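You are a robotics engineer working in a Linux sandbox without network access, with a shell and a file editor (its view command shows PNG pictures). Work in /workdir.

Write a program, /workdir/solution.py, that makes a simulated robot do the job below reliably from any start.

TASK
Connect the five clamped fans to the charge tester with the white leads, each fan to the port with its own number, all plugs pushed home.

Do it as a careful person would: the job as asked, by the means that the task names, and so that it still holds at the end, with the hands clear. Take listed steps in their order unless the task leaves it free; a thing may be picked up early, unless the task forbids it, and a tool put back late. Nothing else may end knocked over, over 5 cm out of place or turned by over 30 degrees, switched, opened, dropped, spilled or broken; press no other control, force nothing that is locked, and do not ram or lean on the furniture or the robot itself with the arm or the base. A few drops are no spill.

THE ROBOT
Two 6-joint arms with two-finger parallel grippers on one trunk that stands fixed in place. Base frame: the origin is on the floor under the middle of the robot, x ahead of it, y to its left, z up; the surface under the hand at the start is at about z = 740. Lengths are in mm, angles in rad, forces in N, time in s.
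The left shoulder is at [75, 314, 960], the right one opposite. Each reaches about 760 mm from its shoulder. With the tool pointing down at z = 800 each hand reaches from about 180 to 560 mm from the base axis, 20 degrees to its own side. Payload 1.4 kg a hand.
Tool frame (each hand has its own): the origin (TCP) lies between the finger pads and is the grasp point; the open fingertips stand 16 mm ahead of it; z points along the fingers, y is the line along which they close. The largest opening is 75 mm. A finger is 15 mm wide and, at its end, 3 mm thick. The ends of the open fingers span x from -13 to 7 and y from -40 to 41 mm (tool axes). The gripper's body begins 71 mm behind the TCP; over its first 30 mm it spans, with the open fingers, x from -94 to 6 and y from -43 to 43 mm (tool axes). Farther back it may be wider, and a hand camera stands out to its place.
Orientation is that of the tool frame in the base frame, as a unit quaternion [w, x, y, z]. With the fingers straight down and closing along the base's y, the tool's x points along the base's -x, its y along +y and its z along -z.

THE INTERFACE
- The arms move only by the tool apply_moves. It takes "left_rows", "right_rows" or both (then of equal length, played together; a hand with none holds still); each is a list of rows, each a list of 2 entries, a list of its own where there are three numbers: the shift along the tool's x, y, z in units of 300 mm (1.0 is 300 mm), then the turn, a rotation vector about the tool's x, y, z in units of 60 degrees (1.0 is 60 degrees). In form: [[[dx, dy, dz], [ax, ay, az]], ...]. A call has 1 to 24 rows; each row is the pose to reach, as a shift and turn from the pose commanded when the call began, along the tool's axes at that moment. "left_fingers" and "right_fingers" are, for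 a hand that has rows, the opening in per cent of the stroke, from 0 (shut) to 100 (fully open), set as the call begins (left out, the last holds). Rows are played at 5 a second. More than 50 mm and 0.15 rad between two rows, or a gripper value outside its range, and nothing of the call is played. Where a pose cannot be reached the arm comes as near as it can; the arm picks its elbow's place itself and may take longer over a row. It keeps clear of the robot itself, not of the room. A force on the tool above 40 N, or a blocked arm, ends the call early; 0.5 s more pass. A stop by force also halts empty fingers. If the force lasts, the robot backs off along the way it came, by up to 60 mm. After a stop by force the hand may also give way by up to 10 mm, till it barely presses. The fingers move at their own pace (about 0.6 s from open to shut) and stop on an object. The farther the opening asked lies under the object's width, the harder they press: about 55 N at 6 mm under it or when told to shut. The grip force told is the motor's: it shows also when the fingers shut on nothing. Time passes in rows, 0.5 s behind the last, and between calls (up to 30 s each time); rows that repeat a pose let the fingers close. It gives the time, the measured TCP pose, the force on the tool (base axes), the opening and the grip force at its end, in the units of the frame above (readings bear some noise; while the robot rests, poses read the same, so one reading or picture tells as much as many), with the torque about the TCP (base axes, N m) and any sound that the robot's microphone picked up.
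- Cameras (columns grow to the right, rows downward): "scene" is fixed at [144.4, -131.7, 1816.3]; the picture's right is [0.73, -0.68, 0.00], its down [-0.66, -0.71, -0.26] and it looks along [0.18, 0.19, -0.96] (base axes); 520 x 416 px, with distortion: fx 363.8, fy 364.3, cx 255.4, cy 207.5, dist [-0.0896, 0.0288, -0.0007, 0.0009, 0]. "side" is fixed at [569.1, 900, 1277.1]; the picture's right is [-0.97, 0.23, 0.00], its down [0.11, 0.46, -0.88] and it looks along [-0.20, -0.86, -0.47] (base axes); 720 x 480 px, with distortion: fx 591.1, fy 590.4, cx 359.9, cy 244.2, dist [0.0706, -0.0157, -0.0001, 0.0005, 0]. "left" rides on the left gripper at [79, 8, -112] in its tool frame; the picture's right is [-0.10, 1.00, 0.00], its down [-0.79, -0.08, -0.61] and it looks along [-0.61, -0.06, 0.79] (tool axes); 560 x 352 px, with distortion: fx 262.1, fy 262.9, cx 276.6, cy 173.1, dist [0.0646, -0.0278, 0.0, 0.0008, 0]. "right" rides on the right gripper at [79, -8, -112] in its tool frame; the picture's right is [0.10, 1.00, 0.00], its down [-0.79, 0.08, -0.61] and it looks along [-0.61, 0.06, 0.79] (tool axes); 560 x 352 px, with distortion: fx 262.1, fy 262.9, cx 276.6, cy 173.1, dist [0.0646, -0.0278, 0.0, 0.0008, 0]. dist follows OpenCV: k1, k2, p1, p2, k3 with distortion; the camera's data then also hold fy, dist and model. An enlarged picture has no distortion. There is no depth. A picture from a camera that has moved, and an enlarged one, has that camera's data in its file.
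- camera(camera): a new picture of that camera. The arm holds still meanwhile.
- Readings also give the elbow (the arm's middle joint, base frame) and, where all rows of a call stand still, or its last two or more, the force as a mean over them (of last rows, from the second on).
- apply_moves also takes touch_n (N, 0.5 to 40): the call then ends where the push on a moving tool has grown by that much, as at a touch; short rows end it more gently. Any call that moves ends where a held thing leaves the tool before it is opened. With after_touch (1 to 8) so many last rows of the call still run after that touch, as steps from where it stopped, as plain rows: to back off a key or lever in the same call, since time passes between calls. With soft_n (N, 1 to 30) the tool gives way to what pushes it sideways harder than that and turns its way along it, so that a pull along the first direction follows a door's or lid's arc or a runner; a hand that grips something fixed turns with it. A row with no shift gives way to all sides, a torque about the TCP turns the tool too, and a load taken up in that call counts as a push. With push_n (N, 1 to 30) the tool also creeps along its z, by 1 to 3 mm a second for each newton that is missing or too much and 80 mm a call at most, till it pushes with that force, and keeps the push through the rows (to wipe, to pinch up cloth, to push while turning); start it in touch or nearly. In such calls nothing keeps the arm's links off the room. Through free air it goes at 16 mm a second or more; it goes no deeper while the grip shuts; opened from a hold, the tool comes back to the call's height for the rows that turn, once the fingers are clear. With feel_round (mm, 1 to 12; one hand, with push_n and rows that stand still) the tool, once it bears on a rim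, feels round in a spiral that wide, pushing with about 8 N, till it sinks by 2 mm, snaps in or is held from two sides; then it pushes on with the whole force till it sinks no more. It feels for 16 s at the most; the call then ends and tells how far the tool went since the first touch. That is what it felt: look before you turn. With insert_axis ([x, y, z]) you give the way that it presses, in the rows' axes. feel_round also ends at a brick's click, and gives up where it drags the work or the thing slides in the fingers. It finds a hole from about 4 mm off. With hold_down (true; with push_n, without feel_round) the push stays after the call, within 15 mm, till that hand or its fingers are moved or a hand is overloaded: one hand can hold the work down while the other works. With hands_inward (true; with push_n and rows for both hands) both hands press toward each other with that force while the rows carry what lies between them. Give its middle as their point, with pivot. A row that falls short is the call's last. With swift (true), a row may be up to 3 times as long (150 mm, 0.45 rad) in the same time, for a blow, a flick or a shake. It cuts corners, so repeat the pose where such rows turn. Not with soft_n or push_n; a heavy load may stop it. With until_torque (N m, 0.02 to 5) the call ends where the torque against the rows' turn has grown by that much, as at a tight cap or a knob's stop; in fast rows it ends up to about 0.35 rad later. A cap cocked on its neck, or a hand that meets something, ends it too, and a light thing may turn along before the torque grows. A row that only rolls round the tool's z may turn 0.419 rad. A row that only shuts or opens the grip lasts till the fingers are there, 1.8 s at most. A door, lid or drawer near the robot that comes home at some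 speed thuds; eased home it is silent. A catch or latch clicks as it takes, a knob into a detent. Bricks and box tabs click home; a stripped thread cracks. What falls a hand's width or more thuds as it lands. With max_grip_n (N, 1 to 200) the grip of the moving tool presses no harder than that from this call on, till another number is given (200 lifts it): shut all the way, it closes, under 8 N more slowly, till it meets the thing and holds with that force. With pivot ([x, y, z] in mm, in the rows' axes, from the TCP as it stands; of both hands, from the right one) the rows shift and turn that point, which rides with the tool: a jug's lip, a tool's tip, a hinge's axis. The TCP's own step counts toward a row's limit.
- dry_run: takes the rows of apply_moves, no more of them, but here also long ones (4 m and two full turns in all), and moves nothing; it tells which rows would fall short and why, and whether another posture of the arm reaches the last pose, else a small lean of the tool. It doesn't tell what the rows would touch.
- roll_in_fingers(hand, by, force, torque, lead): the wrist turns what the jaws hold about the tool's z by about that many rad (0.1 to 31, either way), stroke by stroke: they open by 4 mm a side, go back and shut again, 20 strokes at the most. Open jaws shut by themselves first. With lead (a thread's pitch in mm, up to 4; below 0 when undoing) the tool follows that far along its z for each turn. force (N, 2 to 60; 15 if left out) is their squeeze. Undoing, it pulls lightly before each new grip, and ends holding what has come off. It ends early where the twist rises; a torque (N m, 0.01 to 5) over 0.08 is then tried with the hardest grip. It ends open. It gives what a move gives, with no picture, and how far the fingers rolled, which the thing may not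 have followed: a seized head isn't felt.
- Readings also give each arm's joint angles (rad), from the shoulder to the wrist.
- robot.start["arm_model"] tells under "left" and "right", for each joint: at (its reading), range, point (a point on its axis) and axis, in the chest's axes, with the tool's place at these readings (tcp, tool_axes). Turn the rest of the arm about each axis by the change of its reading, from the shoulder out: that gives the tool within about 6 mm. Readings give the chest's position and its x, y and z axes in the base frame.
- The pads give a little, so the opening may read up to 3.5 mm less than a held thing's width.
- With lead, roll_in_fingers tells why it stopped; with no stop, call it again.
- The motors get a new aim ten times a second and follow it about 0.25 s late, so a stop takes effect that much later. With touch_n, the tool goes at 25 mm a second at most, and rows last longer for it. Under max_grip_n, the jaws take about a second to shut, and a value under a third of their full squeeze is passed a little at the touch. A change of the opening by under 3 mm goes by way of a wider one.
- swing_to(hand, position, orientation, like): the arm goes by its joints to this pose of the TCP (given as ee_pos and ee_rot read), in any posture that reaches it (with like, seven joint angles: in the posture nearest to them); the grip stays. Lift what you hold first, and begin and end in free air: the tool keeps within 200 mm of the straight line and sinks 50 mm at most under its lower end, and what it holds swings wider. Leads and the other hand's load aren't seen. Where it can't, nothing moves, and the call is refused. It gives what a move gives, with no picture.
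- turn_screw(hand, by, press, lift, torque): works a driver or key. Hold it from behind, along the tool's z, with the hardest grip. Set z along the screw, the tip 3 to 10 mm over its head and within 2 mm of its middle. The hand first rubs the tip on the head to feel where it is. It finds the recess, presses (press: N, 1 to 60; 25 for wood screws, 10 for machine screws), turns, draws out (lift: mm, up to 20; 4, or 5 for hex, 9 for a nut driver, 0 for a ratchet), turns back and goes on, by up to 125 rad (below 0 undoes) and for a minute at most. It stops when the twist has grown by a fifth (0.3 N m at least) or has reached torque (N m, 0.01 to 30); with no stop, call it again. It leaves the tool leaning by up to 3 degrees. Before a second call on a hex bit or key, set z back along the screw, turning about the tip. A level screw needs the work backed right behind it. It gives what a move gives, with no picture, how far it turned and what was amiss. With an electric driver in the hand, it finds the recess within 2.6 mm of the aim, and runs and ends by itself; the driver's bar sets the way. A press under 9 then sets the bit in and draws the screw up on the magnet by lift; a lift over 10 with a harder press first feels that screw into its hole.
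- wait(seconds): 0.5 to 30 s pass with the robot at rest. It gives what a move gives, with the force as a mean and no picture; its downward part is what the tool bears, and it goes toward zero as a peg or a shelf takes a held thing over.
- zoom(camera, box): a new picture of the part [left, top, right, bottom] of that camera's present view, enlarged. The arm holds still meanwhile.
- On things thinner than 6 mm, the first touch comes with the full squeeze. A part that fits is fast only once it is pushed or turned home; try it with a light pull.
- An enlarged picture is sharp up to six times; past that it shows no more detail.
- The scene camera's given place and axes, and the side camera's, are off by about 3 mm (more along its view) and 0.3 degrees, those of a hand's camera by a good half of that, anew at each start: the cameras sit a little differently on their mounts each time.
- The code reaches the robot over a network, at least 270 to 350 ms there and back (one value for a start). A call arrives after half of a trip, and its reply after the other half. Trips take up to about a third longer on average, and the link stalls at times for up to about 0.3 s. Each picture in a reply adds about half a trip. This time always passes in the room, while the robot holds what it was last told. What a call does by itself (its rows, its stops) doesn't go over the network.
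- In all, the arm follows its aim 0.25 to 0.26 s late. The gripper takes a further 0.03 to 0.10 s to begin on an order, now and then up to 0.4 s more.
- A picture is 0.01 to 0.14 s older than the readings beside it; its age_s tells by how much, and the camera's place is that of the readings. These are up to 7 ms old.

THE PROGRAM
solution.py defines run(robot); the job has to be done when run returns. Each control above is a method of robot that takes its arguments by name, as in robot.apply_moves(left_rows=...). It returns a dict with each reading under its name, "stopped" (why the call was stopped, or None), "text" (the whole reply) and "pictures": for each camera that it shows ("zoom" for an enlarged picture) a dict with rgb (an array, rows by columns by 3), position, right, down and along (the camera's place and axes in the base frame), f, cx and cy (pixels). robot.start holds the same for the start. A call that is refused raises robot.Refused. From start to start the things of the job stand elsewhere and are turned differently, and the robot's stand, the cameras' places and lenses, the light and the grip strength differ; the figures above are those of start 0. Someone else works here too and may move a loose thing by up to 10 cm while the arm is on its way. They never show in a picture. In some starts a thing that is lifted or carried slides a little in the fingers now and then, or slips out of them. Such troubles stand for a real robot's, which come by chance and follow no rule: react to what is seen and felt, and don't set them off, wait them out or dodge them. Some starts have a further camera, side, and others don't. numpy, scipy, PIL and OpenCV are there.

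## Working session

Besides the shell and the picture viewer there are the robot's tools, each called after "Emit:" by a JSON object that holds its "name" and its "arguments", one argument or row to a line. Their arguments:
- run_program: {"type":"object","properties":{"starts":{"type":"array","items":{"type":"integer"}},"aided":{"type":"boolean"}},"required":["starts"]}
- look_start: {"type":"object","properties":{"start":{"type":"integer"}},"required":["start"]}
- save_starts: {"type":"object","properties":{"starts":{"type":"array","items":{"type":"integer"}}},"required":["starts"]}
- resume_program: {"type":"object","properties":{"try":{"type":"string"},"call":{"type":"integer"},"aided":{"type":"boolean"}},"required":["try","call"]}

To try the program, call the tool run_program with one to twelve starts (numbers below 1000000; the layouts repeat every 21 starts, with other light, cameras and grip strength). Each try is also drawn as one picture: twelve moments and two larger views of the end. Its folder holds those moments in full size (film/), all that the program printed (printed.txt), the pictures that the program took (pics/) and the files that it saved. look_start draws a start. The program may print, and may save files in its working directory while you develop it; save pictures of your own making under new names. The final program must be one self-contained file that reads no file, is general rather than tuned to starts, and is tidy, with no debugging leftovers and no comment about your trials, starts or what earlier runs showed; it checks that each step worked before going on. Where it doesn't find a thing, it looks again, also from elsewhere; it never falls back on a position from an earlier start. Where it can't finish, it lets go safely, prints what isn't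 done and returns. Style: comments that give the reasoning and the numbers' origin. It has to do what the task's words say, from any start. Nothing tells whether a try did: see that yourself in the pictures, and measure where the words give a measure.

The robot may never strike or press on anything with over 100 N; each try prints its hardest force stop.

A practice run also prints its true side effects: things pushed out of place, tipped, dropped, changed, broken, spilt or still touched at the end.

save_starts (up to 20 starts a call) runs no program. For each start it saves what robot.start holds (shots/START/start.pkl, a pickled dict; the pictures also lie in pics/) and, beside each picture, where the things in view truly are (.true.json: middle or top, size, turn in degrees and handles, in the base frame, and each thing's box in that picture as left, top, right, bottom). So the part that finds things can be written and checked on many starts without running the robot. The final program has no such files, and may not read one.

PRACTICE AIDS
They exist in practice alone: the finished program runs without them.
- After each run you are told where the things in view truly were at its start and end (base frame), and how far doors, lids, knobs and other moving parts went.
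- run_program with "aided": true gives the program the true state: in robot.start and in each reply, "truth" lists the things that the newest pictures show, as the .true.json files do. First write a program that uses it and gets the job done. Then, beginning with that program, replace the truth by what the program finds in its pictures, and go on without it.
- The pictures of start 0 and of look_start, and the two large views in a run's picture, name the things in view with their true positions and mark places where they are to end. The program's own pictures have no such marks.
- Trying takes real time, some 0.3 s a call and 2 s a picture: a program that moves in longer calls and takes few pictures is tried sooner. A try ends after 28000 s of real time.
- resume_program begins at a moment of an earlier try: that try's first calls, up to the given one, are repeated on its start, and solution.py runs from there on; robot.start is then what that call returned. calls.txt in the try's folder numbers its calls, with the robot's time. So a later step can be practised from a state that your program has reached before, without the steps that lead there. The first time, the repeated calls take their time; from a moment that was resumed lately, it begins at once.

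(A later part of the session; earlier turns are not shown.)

```bash
cd /workdir; sed -n 1,420p src/c_job.py
```

```text
PAD = np.array([1.8, 0, 11.8])
HINGE = np.array([-2.0, 0, 3.5])
CORNER = np.array([-10.0, 0, 2.5])
SEARCH = [(100, 190), (110, 370), (-20, 320), (220, 320), (100, 20), (-80, 130), (0, 470), (210, 470), (330, 300)]


def channel(n):
    return PITCH * (3 - n)


def socket(n):
    return pose(SOCKET + [0, channel(n), 0])


def port(n):
    return pose([0, channel(n), 0], lying(0, 90))


def seated(shape, mouth):
    return Plug(shape, mouth @ pose([-shape.length / 2, 0, 0]))


def hand_points(opening):
    back = np.r_[0:45:3, 45:86:8].astype(float)
    inner, rear, front = opening / 2 + 0 * back, HEEL[0] + 0 * back, TOE[0] - 0.9 * back
    outer = inner + np.maximum(2.84 + .18 * back, .55 * back - 7)
    lines = (rear, inner), (rear, outer), ((rear + front) / 2, outer), (front, inner), (front, inner + 3)
    fingers = [np.c_[x, s * y, HEEL[2] - back] for s in (-1, 1) for x, y in lines]
    ring = np.linspace(0, 2 * np.pi, 16)
    camera = [np.c_[85 + 22 * np.cos(ring), y + 0 * ring, 22 * np.sin(ring) - 119] for y in (-22, 0, 22)]
    return np.vstack(fingers + camera)


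def grip_angle(G):
    return np.degrees(np.arctan2(G[2, 0], -G[0, 0]))


def spun(G, angle):
    return G @ pose(CORNER, turn([0, np.radians(angle), 0])) @ pose(-CORNER)


def grasp_pose(plug, backward, tilt, lean, opening):
    along, across = plug.P[:3, 0], min(plug.P[:3, 1], plug.P[:3, 2], key=lambda axis: abs(axis[2]))
    if (np.cross(along, across)[2] < 0) != backward:
        across = -across
    R = lying(np.degrees(np.arctan2(-across[0], across[1])), 0, lean * np.degrees(np.arcsin(across[2]))) @ attitude(0, tilt)
    T = placed(PAD, R, apply(plug.P, [-2, 0, 0]))
    level = T[2, 3]
    if plug.shape is WIDE and not backward:
        T = placed(HINGE, R, apply(plug.P, CORNER * [1, 0, 0]) + CORNER[2] * np.cross(along, across))
    floor = plug.lowest if plug.lowest < TABLE + 8 else TABLE + 3
    lift = max(0, floor + 0.5 - apply(T, hand_points(opening))[:, 2].min())
    return shifted(T, lift * UP), T[2, 3] + lift - level


def tool_for(hand, mouth, depth):
    return mouth @ pose([depth, 0, 0] - hand.held.shape.tip) @ inv(hand.held.P)


def check_hold(hand):
    if hand.width < 5:
        hand.held = None
        raise Trouble('the plug has left the fingers')


def measure_hold(hand, sure=True):
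    check_hold(hand)
    view, fits = hand.look(apply(hand.T, hand.held.middle), 48), []
    slips = [(0, across) for across in (0, -3, 3, -6, 6)] + [(along, 0) for along in (-4, 4, -8, 8)]
    for (along, across), angle in itertools.product(slips, (0, -8, 8, -17, 17, -28, 28)):
        guess = shifted(hand.T @ spun(hand.held.P, angle) @ pose([along, 0, 0]), across * view.T[:3, 1])
        plug = fit_plug(view, Plug(hand.held.shape, guess), [1, .4, 1, .03, .07, .01], 2.5)
        change = to_step(inv(hand.T @ hand.held.P) @ plug.P)
        fits.append((plug.score - norm(change[:3]) / 100 - abs(change[4]) / 5, plug))
        if sure and fits[0][1].score > 0.85:
            break
    plug = max(fits, key=lambda fit: fit[0])[1]
    dev_fit(plug, 'hold', (inv(hand.T) @ plug.P)[:3, 3], grip_angle(inv(hand.T) @ plug.P), 'was', hand.held.middle, grip_angle(hand.held.P), 'corner', apply(inv(hand.T) @ plug.P, CORNER))  #DEV
    if plug.score < 0.55:
        raise Trouble('the plug does not sit squarely in the fingers')
    hand.held = Plug(plug.shape, inv(hand.T) @ plug.P)


class Job:
    def __init__(self, robot):
        self.robot = robot
        self.left, self.right = Hand(robot, 'left', np.eye(4)), Hand(robot, 'right', np.eye(4))
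        self.hand, self.bench = None, np.eye(4)
        self.in_fan, self.in_port = set(), set()
        self.bystanders, self.awkward, self.strangers = [], [], []
        self.landing, self.vacant, self.overhead = {}, None, None

    def park(self, hand):
        hand.travel(self.bench @ pose([300, hand.side * 430, 980], attitude(0, 10)), fingers=75)

    def find_bench(self):
        for hand in (self.left, self.right):
            self.park(hand)
        for name in ('scene', 'scene', 'side'):
            if name in self.robot.start['pictures']:
                view = View(self.robot.camera(camera=name)['pictures'][name])
                score, T = match_tester(view, pose([-390, 0, TABLE - 740]) @ view.told, 150, [0])
                log('bench', score, (T @ inv(view.told))[:3, 3])  #DEV
                if score > 0.45:
                    self.bench = self.left.base = self.right.base = T @ inv(view.told)
                    DEV['B'] = self.bench  #DEV
                    return
        raise Trouble('the tester is not in sight')

    def use(self, hand):
        if self.hand not in (None, hand):
            self.park(self.hand)
        self.hand = hand
        if not hand.in_step:
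            hand.go(shifted(hand.T, max(10, 110 - hand.T[2, 3]) * UP))
            hand.swing(hand.forward(np.clip(hand.q, *(hand.limits + [0.15, -0.15]).T))[0])
        if not hand.calibrated:
            self.calibrate(hand)

    def calibrate(self, hand):
        good = 0
        for x, y, z, heading, tilt in ((-10, 90, 130, 0, 0), (10, 10, 90, -30, 5), (-20, 170, 80, -30, 0),
                                       (-10, 60, 80, 20, 12), (-52, 85, 75, 0, 0)):
            hand.go(pose([x, hand.side * y, z], attitude(hand.side * heading, tilt)), fingers=75)
            good += hand.learn(hand.look(), self.landmarks())
        if good < 3 or not hand.learn_fingers():
            raise Trouble(f'the {hand.name} camera does not show the tester clearly')
        hand.calibrated = True
        log('calibrated', hand.error[:6] * 1000, hand.error[6:])  #DEV
        DEV[hand.name] = hand.mount, hand.error, hand.doubt  #DEV

    def landmarks(self):
        free = [min((abs(y - channel(n)) for n in self.in_fan), default=PITCH) > 10 for y in SOCKET_EDGES[:, 1]]
        return np.vstack([TESTER_EDGES, SOCKET_EDGES[free]])

    def finished_plugs(self):
        return [seated(SMALL, socket(n)) for n in self.in_fan] + [seated(WIDE, port(n)) for n in self.in_port]

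    def room(self, T, opening):
        stand = apply(self.bench, [[-500, -700, 0], [165, 700, 895]])
        standing = [[[-6, channel(n) - 9, 0], [6, channel(n) + 9, 35]] for n in self.in_port]
        return distance_to(np.array([*SOLIDS, stand, *standing]), apply(T, hand_points(opening))).min()

    def overlook(self, point, distance, heading=0):
        hand = self.hand
        sight = hand.mount[:3, 3] * [1, 0, 1] + distance * np.array([-.342, 0, .94])
        for heading in (heading, heading / 2, 0):
            for tilt in range(-10, 70, 5):
                T = placed(sight, attitude(heading, tilt), point)
                T[2, 3] = max(T[2, 3], 45)
                if hand.reaches(T) and self.room(T, 30) > 15:
                    hand.travel(T, fingers=30)
                    view = hand.look()
                    if not hand.learn(view, self.landmarks()):
                        hand.local = np.eye(4)
                        view.T = hand.T @ view.lens
                    return view
        return None

    def scan(self, point, distance=280, heading=0):
        view = self.overlook(np.array([point[0], point[1], TABLE]), distance, heading)
        plugs = []
        for spot in thick_spots(view) if view else []:
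            known = self.finished_plugs() + plugs
            if all(norm(view.pixel(spot) - view.pixel(p.middle)) > 17 * view.scale(p.middle) for p in known):
                plugs += filter(None, [identify(view, spot)])
        log('scan', point, plugs)  #DEV
        return plugs

    def inspect(self, plug):
        heading = (heading_of(plug.P) + 90) % 180 - 90
        near = sorted(self.scan(plug.middle, 220, np.clip(heading, -50, 50)), key=lambda p: norm(p.middle - plug.middle))
        for middle in [p.middle for p in near if norm(p.middle - plug.middle) < 25] or [plug.middle]:
            self.overhead = self.hand.look(middle, 80)
            found = identify(self.overhead, middle)
            if found and found.shape is plug.shape:
                return found
        raise Trouble(f'the {plug.shape.name} plug is not where it was seen')

    def plan_grasp(self, plug, tilts):
        view, options = self.overhead, []
        white = whiteness(view, 25 * view.scale(plug.middle))
        cv2.fillConvexPoly(white, cv2.convexHull(np.int32(view.pixel(apply(plug.P, plug.shape.body * 1.4)))), 0)
        for backward, tilt, gap, lean in itertools.product((False, True), tilts, (16, 11, 7), (1, 0.5, 0)):
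            opening = plug.shape.width + gap
            T, lift = grasp_pose(plug, backward, tilt, lean, opening)
            room = self.room(T, opening)
            blind = out_of_sight(apply(T, self.hand.mount[:3, 3]), apply(plug.P, plug.shape.body)).mean()
            track = [[x, y, HEEL[2]] for x in (0, HEEL[0]) for y in np.linspace(-opening / 2 - 4, opening / 2 + 4, 30)]
            clutter = sample(white, view.pixel(apply(T, track))[None]).max()
            cost = (100 * backward + tilts.index(tilt) + 3 * (1 - lean) + 3 * max(0, lift - 3) - opening / 6
                    + 2 * blind + max(0, 5 - room) + 2.5 * clutter)
            if room > 1:
                options.append((cost, T, (backward, tilt, lean, opening)))
        for _, T, grasp in sorted(options, key=lambda option: option[0]):
            if self.hand.reaches(T) and self.hand.reaches(shifted(T, 12 * UP)):
                return grasp
        raise Trouble(f'the fingers cannot get at the {plug.shape.name} plug')

    def follow(self, plug, span):
        hand = self.hand
        if out_of_sight(apply(hand.T, hand.mount[:3, 3]), apply(plug.P, plug.shape.body)).mean() > 0.3:
            hand.learn(hand.look(), self.landmarks(), free=False)
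            return plug
        view, sigma = hand.look(plug.middle, 60), [2, 2, 2, .05, .03, .05]
        found = fit_plug(view, plug, sigma, 3)
        if found.score < 0.85:
            guesses = [shifted(plug.P, view.T[:3, :2] @ [np.cos(a), np.sin(a)] * span) for a in np.radians(range(0, 360, 60))]
            guesses += [plug.P @ pose(R=lying(0, dip, roll)) for dip, roll in ((-15, 0), (15, 0), (0, -30), (0, 30))]
            found = max([found] + [fit_plug(view, Plug(plug.shape, P), sigma, 3) for P in guesses],
                        key=lambda fit: fit.score - norm(to_step(inv(plug.P) @ fit.P)[3:]) / 5)
        if found.score < 0.65:
            found = identify(view, plug.middle, [plug.shape]) or found
        dev_fit(found, 'follow')  #DEV
        return found if found.score > 0.55 else None

    def take(self, plug, tilts):
        hand, shape, bias = self.hand, plug.shape, np.zeros(3)
        for height, clear in ((30, 50), (11, TABLE)):
            grasp = self.plan_grasp(plug, tilts)
            log('take', plug, grasp)  #DEV
            hand.travel(shifted(grasp_pose(plug, *grasp)[0], height * UP), height=clear, step=height, fingers=grasp[3])
            plug = self.follow(plug, 4)
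            if not plug:
                raise Trouble(f'the {shape.name} plug is no longer under the hand')
        for attempt in range(5):
            T = shifted(grasp_pose(plug, *grasp)[0], -bias)
            hand.go(shifted(T, 7 * UP), T, step=6)
            plug = self.follow(plug, 3) or plug
            miss = apply(hand.T, PAD) - apply(grasp_pose(plug, *grasp)[0], PAD)
            log('miss', miss @ plug.P[:3, 0], miss)  #DEV
            if abs(miss @ plug.P[:3, 0]) < 1.8 + 0.4 * attempt and abs(miss[2]) < 1.4 + 0.6 * attempt and norm(miss) < 6:
                break
            bias = np.clip(bias + 0.5 * miss, -4, 4)
        else:
            raise Trouble(f'the fingers do not get down beside the {shape.name} plug')
        G = inv(hand.T) @ plug.P
        hand.grip(0)
        log('gripped', hand.width)  #DEV
        on_edge = hand.width < shape.thick + 0.4
        if not -2.6 < hand.width - (shape.thick if on_edge else shape.width) < 0.4:
            raise Trouble(f'the fingers stopped at {hand.width:.1f} mm, which is not a {shape.name} plug')
        hand.held = Plug(shape, pose(G[:3, 3] * [1, 0, 1], lying(0, grip_angle(G) - 180, 90 * on_edge)))
        return not grasp[0] and not on_edge

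    def release(self):
        hand = self.hand
        hand.held = None
        hand.go(hand.T, rest=3)
        hand.grip(max(hand.width + 4, 28))
        hand.go(shifted(hand.T, 60 * UP), step=20)

    def resting_pose(self, spot):
        hand, options = self.hand, []
        for heading in range(-90, 91, 15):
            for dip in (0, 15, 30, 50, -15):
                for roll in (0, 55, -55, 180, 125, -125):
                    plug = Plug(hand.held.shape, pose([*spot, 0], lying(heading, dip, roll)))
                    T = shifted(plug.P, (TABLE + 2 - plug.lowest) * UP) @ inv(hand.held.P)
                    lift = max(0, TABLE + 2 - apply(T, hand_points(28))[:, 2].min())
                    if lift < 8 and T[2, 2] < -0.6 and self.room(T, 28) > 5:
                        options.append((abs(heading) + abs(dip) + 3 * lift + abs(roll) / 4, shifted(T, lift * UP)))
        for _, T in sorted(options, key=lambda option: option[0]):
            if hand.reaches(T):
                return T
        raise Trouble('there is no place to put the plug down')

    def hoist(self):
        hand, start = self.hand, self.hand.T[:3, 3] * [1, 1, 0]
        hand.go(shifted(hand.T, 30 * UP), pose(start + 130 * UP, attitude(0, 50)), step=20, rest=0)
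        for height, tilt in ((200, 63), (260, 75), (320, 86), (375, 88)):
            lag = hand.go(pose(start + height * UP, attitude(0, tilt)), step=30)
            check_hold(hand)
            if lag[2] > 15:
                log('SNAG', height, lag)  #DEV
                hand.go(pose(start + 130 * UP, attitude(0, 50)), step=20)
                return False
        return True

    def lay(self, x, y):
        hand, high = self.hand, attitude(0, 88)
        hand.go(pose([x, hand.T[1, 3], 375], high), pose([x, y + 55, 375], high), step=30, rest=6)
        check_hold(hand)
        hand.go(pose([x, y + 55, 275], attitude(0, 83)), pose([x - 23, y + 25, 170], attitude(0, 53)), step=18, rest=0)

    def put_down(self, x, y):
        self.hand.travel(self.resting_pose((x, y)), height=60, step=18, max_grip_n=200)
        self.release()

    def push_home(self, mouth, sight):
        hand, bias = self.hand, np.zeros(3)
        way = mouth[:3, 0]
        for lean in (0, 2, 4, 6, 8):
            aim = mouth @ pose(R=lying(0, -lean))
            if all(hand.reaches(tool_for(hand, aim, depth)) for depth in (-3, hand.held.shape.nose)):
                break
        else:
            raise Trouble('the arm cannot line the plug up')

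        def tip():
            return apply(inv(mouth) @ hand.T @ hand.held.P, hand.held.shape.tip)

        for attempt in range(4):
            hand.go(*[shifted(tool_for(hand, aim, depth), -bias) for depth in (-10, -2.5)], step=4)
            hand.learn(hand.look(mouth[:3, 3], sight), self.landmarks(), free=False, least=20)
            miss = tip() * [0, 1, 1]
            log('lined up', tip(), lean)  #DEV
            if norm(miss) < 1.8 + 0.3 * attempt:
                break
            bias += 0.4 * mouth[:3, :3] @ miss
        hand.go(shifted(tool_for(hand, aim, 1.5), -bias), step=2, way=way, push=[1])
        shoves = [[*range(9, peak, 2), *[peak] * 5, *range(peak, 4, -3)] for peak in (13, 16, 19, 22)]
        for push in [[3], [4, 6], [7, 9]] + shoves:
            hand.go(tool_for(hand, aim, max(tip()[0] + 2, 5)), step=2, way=way, push=push)
            log('push', max(push), tip())  #DEV
            if 'snap' in hand.heard:
                return True
            check_hold(hand)
            if norm(tip()[1:]) > 5 or tip()[0] > hand.held.shape.nose + 5 or max(push) >= 9 and tip()[0] < 2.2:
                break
        hand.go(hand.T, rest=3)
        hand.go(shifted(hand.T, -16 * way), step=4)
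        return False

    def fan_tilts(self, n):
        plug = seated(SMALL, socket(n))
        return [tilt for tilt in (34, 38, 30, 42, 26, 46, 22, 49) if self.hand.reaches(grasp_pose(plug, False, tilt - 2, 0, 12)[0])]

    def find_loose(self, n):
        wides = []
        for hand in (self.right, self.left) if n > 3 else (self.left, self.right):
            self.use(hand)
            self.bystanders = []
            for x, y in SEARCH:
                self.bystanders += self.scan((x, hand.side * y))
                smalls = [p for p in self.bystanders if p.shape is SMALL and self.failures(p) < 2]
                if smalls:
                    return min(smalls, key=self.remoteness)
            if self.bystanders:
                plug = min(self.bystanders, key=lambda p: self.failures(p) + 1.5 * (p.shape is WIDE))
                wides.append((self.failures(plug), hand, plug))
                if self.failures(plug) < 4:
                    break
        if not wides:
            raise Trouble('no loose lead is in sight')
        _, hand, plug = min(wides, key=lambda option: option[0])
        self.use(hand)
        return plug

    def failures(self, plug):
        return sum(norm(plug.middle - middle) < 20 for middle in self.awkward)

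    def remoteness(self, plug):
        y = self.hand.side * plug.middle[1]
        return y + min(0, -60 * self.hand.side * plug.P[1, 0]) if y > -60 else 800

    def fan_end(self, n):
        plug = self.find_loose(n)
        hand, y, tilts = self.hand, channel(n), self.fan_tilts(n)
        self.awkward.append(plug.middle)
        plug = self.inspect(plug)
        square = self.take(plug, tilts + [tilt for tilt in (34, 26, 18, 10, 2, 42, -6) if tilt not in tilts])
        square = square and plug.shape is SMALL and bool(tilts) and min(tilts) - 5 < grip_angle(hand.held.P) < 53
        if abs(plug.middle[1]) > 230:
            self.vacant = np.clip(plug.middle[0], 80, 200), plug.middle[1]
        partner = apply(plug.P, [0, 42, 0])
        if square and n == 5 and any(norm(p[:2] - [45, -165]) < 65 and p[1] > -185 for p in (plug.middle, partner)):
            self.landing[n] = partner
            self.bystanders = [p for p in self.bystanders if norm(p.middle - partner) > 20]
            hand.go(shifted(hand.T, [5, 0, 45]), step=12)
        else:
            self.landing[n] = np.array([100, y + 47, TABLE])
            if self.hoist():
                self.lay(135, y)
        self.enter_fan(n) if square else self.put_down(135, y)

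    def enter_fan(self, n):
        hand, mouth = self.hand, shifted(socket(n), -0.7 * UP)
        hand.go(shifted(tool_for(hand, mouth, -25), [0, 10, 40]), shifted(tool_for(hand, mouth, -25), 20 * UP), step=18)
        hand.learn(hand.look(), self.landmarks(), least=30)
        for _ in range(4):
            hand.go(tool_for(hand, mouth, -60), step=12)
            measure_hold(hand)
            hand.go(tool_for(hand, mouth, -14), step=12)
            if self.push_home(mouth, 110):
                self.in_fan.add(n)
                return self.release()
        raise Trouble(f'the small plug does not go into fan {n}')

    def lay_again(self, n):
        self.use(self.right if n > 3 else self.left)
        hand, plug = self.hand, seated(SMALL, socket(n))
        T = grasp_pose(plug, False, self.fan_tilts(n)[0], 0, 26)[0]
        hand.travel(shifted(T, [-15, 0, 30]), fingers=26)
        hand.learn(hand.look(), self.landmarks(), least=20)
        hand.go(shifted(T, 12 * UP), T, step=8)
        hand.grip(0)
        hand.held = Plug(SMALL, inv(T) @ plug.P)
        log('regripped', hand.width)  #DEV
        for pull in range(1, 16):
            hand.go(shifted(T, [-12, 0, 0]), step=4, way=-plug.P[:3, 0], push=[pull])
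            log('pull', pull, hand.T[:3, 3] - T[:3, 3])  #DEV
            if hand.T[0, 3] < T[0, 3] - 11:
                break
        else:
            return self.release()
        check_hold(hand)
        self.in_fan.remove(n)
        hand.go(shifted(T, [-60, 0, 10]), step=12)
        self.landing[n] = np.array([100, channel(n) + 47, TABLE])
        if self.hoist():
            self.lay(135, channel(n))
        self.enter_fan(n)

    def find_wide(self, n):
        def doubt(plug):
            alike = [other for other in self.bystanders if plug.P[:3, 0] @ other.P[:3, 0] > 0.97]
            unmoved = any(norm(plug.middle - other.middle) < 12 for other in alike)
```

```bash
cd /workdir; sed -n '421,$p' src/c_job.py
```

```text
            paired = any(other.shape is SMALL and norm(plug.middle - apply(other.P, [0, 42, 0])) < 15 for other in plugs)
            return norm(plug.middle - self.landing[n]) + 150 * unmoved + 100 * paired

        for offset, distance in (([0, 0, 0], 260), ([-50, 40, 0], 280), ([40, -60, 0], 280)):
            plugs = self.scan(self.landing[n] + offset, distance)
            wides = sorted((p for p in plugs if p.shape is WIDE and doubt(p) < 160), key=doubt)
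            if wides:
                return wides[0], doubt(wides[0]) < 30 and all(doubt(p) > 70 for p in wides[1:])
        return None, False

    def tethered(self, n):
        hand = self.hand
        hand.travel(pose([-50, channel(n) + 35, 90], attitude(0, 20)), height=60)
        for height in range(110, 330, 15):
            if norm(hand.go(pose([-50, channel(n) + 35, height], attitude(0, height / 5)), step=8)) > 8:
                log('taut', height, apply(hand.T @ hand.held.P, WIDE.end))  #DEV
                return True
        return False

    def stand_up(self, n, goal):
        hand, G = self.hand, self.hand.held.P
        wall = pose([-5, TESTER[0][1], 0], lying(90)) if n == 5 else pose([TESTER[0][0], min(channel(n) + 35, 155), 0])
        first, way = grip_angle(G), wall[:3, 0]

        def against_wall(angle):
            tilt = np.interp(angle, [45, 92], [-10, 4])
            depth = np.interp(angle - tilt, [35, 55, 80], [-8, -10, -7])
            return wall @ placed(apply(spun(G, angle - first), WIDE.tip), attitude(0, tilt), [-2, 0, depth])

        hand.travel(shifted(against_wall(first), -8 * way), height=55)
        hand.learn(hand.look(), self.landmarks())
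        hand.go(shifted(against_wall(first), -way), step=4, rest=0)
        hand.grip(0, 1, 5)
        angle, push = first, 1.4
        for _ in range(12):
            T = against_wall(min(angle + 15, goal + 2))
            hand.go(T, step=3, way=way, push=[push])
            check_hold(hand)
            while angle < 120 and apply(inv(wall) @ hand.T @ spun(G, angle - first), WIDE.tip)[0] > -1:
                angle += 1
            log('pivot', push, angle, apply(inv(wall) @ hand.T @ spun(G, angle - first), WIDE.tip))  #DEV
            if angle > goal - 3:
                break
            push = np.clip(push + 0.12 * (T[:3, 3] - hand.T[:3, 3]) @ way, 0.5, 5.5)
        hand.grip(0)
        hand.held = Plug(WIDE, spun(G, angle - first))
        hand.go(shifted(hand.T, -10 * way), wall @ placed(PAD, attitude(0, 0), [-42, 0, 28]), step=12)
        measure_hold(hand, sure=False)

    def port_end(self, n):
        self.use(self.right if n > 3 else self.left)
        hand, y = self.hand, channel(n)
        plug, certain = self.find_wide(n)
        if not plug:
            return self.lay_again(n)
        square = self.take(self.inspect(plug), [28, 22, 34, 16, 10, 2, 42, -6])
        hand.go(shifted(hand.T, 30 * UP), step=12)
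        check_hold(hand)
        certain = certain and n != 3  #DEV
        if not certain and not self.tethered(n):
            self.hoist()
            self.lay(*self.vacant or (150, hand.side * 300))
            return self.put_down(*self.vacant or (150, hand.side * 300))
        self.landing[n] = np.array([100, y + 47, TABLE])
        if not square:
            return self.put_down(100, y + 47)
        if hand.T[0, 3] < 70:
            hand.go(shifted(hand.T, 25 * UP), step=12)
        measure_hold(hand)
        upright = next((tilt for tilt in range(-20, 20, 2) if hand.reaches(pose([0, y, 40], attitude(0, tilt)))), 20)
        for _ in range(6):
            if grip_angle(hand.held.P) < max(70, 86 + upright):
                self.stand_up(n, max(84, 93 + upright))
                continue
            hand.travel(tool_for(hand, port(n), -14), height=55)
            hand.learn(hand.look(), self.landmarks())
            if self.push_home(port(n), 90):
                self.in_port.add(n)
                return self.release()
            hand.travel(placed(PAD, attitude(0, 0), [25, y + 35, 55]), height=55)
            measure_hold(hand, sure=False)
        raise Trouble(f'the wide plug does not go into port {n}')

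    def recover(self, n):
        hand = self.hand
        for _ in range(3):
            try:
                if hand.held and hand.width > 5:
                    hand.go(hand.T, rest=3)
                    return self.put_down(130, channel(n)) if hand.held.shape is SMALL else self.put_down(100, channel(n) + 47)
                return self.release()
            except (Trouble, self.robot.Refused) as why:
                log('recover', why)  #DEV
                hand.held = None

    def connect(self, n):
        misses = 0
        for _ in range(12):
            try:
                step = self.fan_end if n not in self.in_fan else self.port_end if misses < 3 else self.lay_again
                if n == 2 and step == self.port_end and DEV.setdefault('again', _) == _: step = self.lay_again  #DEV
                misses = misses + 1 if step == self.port_end else 0
                log('===', step.__name__, n)  #DEV
                if DEV['clock'] > 1500: return  #DEV
                step(n)
            except (Trouble, self.robot.Refused) as why:
                log('TROUBLE', why)  #DEV
                dev_side(self, 'trouble')  #DEV
                self.recover(n)
            if n in self.in_port:
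                DEV['tag'] = 'done'  #DEV
                self.overlook(np.array([40, channel(n), 0]), 300)  #DEV
                DEV['tag'] = None  #DEV
                return


def run(robot):
    job = Job(robot)
    job.find_bench()
    for n in (5, 4, 3, 2, 1):
        job.connect(n)
    job.park(job.hand)
    print('fans', sorted(job.in_fan), 'ports', sorted(job.in_port))
    dev_side(job, 'end')  #DEV
```

```bash
cd /workdir; cp -r src src_020; cat lay.py; cat at.py; cat tag.py; cat dv.py; cat show.py; cat lg.sh; ls runs | tail -30; ls shots; nproc
```

```text
from dv import *
ims=[]
for s in map(int,sys.argv[1:]):
    st=pickle.load(open(f'shots/{s}/start.pkl','rb')); v=View(st['pictures']['scene'])
    sc,T=match_tester(v,pose([-390,0,TABLE-740])@v.told,150,[0]); v.T=T
    X,Y=np.meshgrid(np.arange(330,-170,-2.2),np.arange(520,-520,-2.2),indexing='ij')
    im=sample(v.rgb,v.pixel(np.stack([X,Y,0*X+TABLE+4],-1)))[:,:,::-1].copy(); cv2.putText(im,'%d (%d,%d)'%(s,*-(T@inv(v.told))[:2,3]),(3,14),0,0.5,(0,255,255)); ims.append(im)
mont(ims,'v/a.png',4)
# at.py RUNPREFIX PATTERN before cols width [max]: pictures just before log lines that match
from show import *
import re
ims=[]
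for d in sorted(glob.glob('runs/'+sys.argv[1]+'*')):
    lines=open(d+'/log.txt').read().split('\n'); pics=[]; L=None; k=0
    for l in lines:
        if ' PIC ' in l: pics.append(int(l.split()[-1]))
        elif re.search(sys.argv[2],l):
            k+=1
            if len(sys.argv)>6 and str(k) not in sys.argv[6].split(','): continue
            L=L or getlog(d[5:])[0]
            for b in sys.argv[3].split(','):
                n=pics[-1]+1-int(b)
                if n not in L: continue
                im=cam(L[n])['rgb'][:,:,::-1]
                if L[n]['h']: im=im[::-1,::-1]
                s=int(sys.argv[5])/im.shape[1]; im=cv2.resize(im,None,fx=s,fy=s,interpolation=cv2.INTER_AREA); cv2.putText(im,'%s:%d t%.0f'%(d.split('start')[1],n,L[n]['clock']),(3,14),0,0.5,(0,255,255)); ims.append(im)
print(len(ims)); mont(ims[:36],'v/a.png',int(sys.argv[4]))
# tag.py TAG cols width RUN... : montage of pictures logged with that tag
from show import *
ims=[]
for r in sys.argv[4:]:
    L,D=getlog(r)
    for e in L.values():
        if e['tag'] in sys.argv[1].split(','):
            im=cam(e)['rgb'][:,:,::-1]
            if e['h']: im=im[::-1,::-1]
            s=int(sys.argv[3])/im.shape[1]; im=cv2.resize(im,None,fx=s,fy=s,interpolation=cv2.INTER_AREA); cv2.putText(im,r.split('start')[-1]+':'+str(e['n']),(3,14),0,0.5,(0,255,255)); ims.append(im)
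mont(ims,'v/a.png',int(sys.argv[2]))
import glob,pickle,sys
for f in ['src/a_core.py']+sorted(glob.glob('src/[bc]_*.py')): exec(compile(open(f).read(),f,'exec'))
from show import getlog,cam
from mont import mont
np.set_printoptions(precision=2,suppress=True,linewidth=200)
VERB=[0]
def log(*a):
    if VERB[0]: print(*a)
def dev_found(view,found): view.found=sorted(found,key=lambda f:-f[0])
def mkview(e):
    v=View(cam(e)); v.T=e['T']; v.lens=e['lens']; v.opening=e['w']; return v
def drawfit(v,fitted,size=200,mm=26,text=None):
    model,r,ok,good,P=fitted; uv=v.pixel(apply(P,model[:,:3])); c=v.pixel(P[:3,3]); half=mm*v.scale(P[:3,3]); s=size/2/half
    im=cv2.warpAffine(v.rgb[:,:,::-1].copy(),np.array([[s,0,size/2-s*c[0]],[0,s,size/2-s*c[1]]]),(size,size),flags=cv2.INTER_CUBIC)
    for u,g in zip(uv,good): cv2.circle(im,tuple(np.round((u-c)*s+size/2).astype(int)),1,(255,0,0) if g else (0,0,255),-1)
    im=im[::-1,::-1].copy()
    if text: cv2.putText(im,text,(3,12),0,0.4,(0,255,255))
    return im
# show.py RUNGLOB cols scale n1 n2 a-b ... : montage of logged pictures -> v/a.png
import sys,glob,pickle,cv2,numpy as np
from mont import mont
def getlog(pat):
    d=sorted(glob.glob(f'runs/{pat}'))[-1]; L,D=pickle.load(open(d+'/log.pkl','rb')); return {e['n']:e for e in L if e['kind']=='pic'},D
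def cam(e): return {**e['cam'],'rgb':cv2.imdecode(e['cam']['rgb'],1)}
if __name__=='__main__':
    L,D=getlog(sys.argv[1]); ims=[]
    for a in sys.argv[4:]:
        r=[int(x) for x in a.split('-')]
        for n in range(r[0],r[-1]+1):
            if n not in L: continue
            im=cam(L[n])['rgb'][:,:,::-1]; 
            if L[n]['h']: im=im[::-1,::-1]
            s=float(sys.argv[3])*560/im.shape[1]; im=cv2.resize(im,None,fx=s,fy=s,interpolation=cv2.INTER_AREA); cv2.putText(im,str(n),(3,14),0,0.5,(0,255,255)); ims.append(im)
    mont(ims,'v/a.png',int(sys.argv[2]))
# lg.sh RUN t0 t1 [grep pattern]
awk -v a=$2 -v b=$3 '$1+0>=a && $1+0<=b' runs/$1/log.txt | grep -v "TEXT \['stops so far: [0-9]*'\]" | grep -E "${4:-.}" | sed -E 's/ +/ /g; s/\[ /[/g; s/ \]/]/g' | cut -c1-${5:-130}
011_start8
012_start0
012_start3
013_start0
013_start3
014_start0
014_start3
015_start1
015_start4
016_start0
016_start1
016_start3
017_start0
017_start1
017_start3
018_start3
019_start0
019_start1
019_start10
019_start11
019_start2
019_start3
019_start4
019_start5
019_start6
019_start7
019_start8
019_start9
020_start1
020_start8
0
1
10
11
12
13
14
15
16
17
18
19
2
3
4
5
6
7
8
9
2
```

View /workdir/start0/pics/000_side.png

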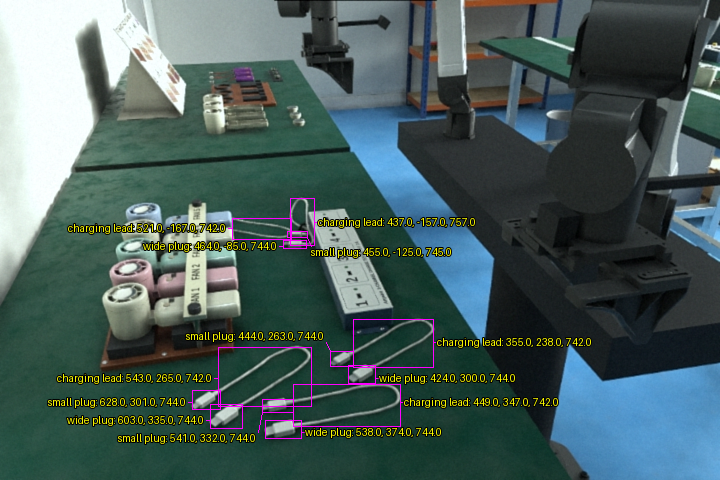

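```bash
cd /workdir; python3 lay.py 0 1 2 3 4 5 6 7 8 9 10 11 12 13 14 15 16 17 18 19; cp v/a.png v/lay.png; python3 tag.py done 5 380 019_start1 019_start2 019_start3 019_start4 019_start5; cp v/a.png v/b.png
```

```text
(no output)
```

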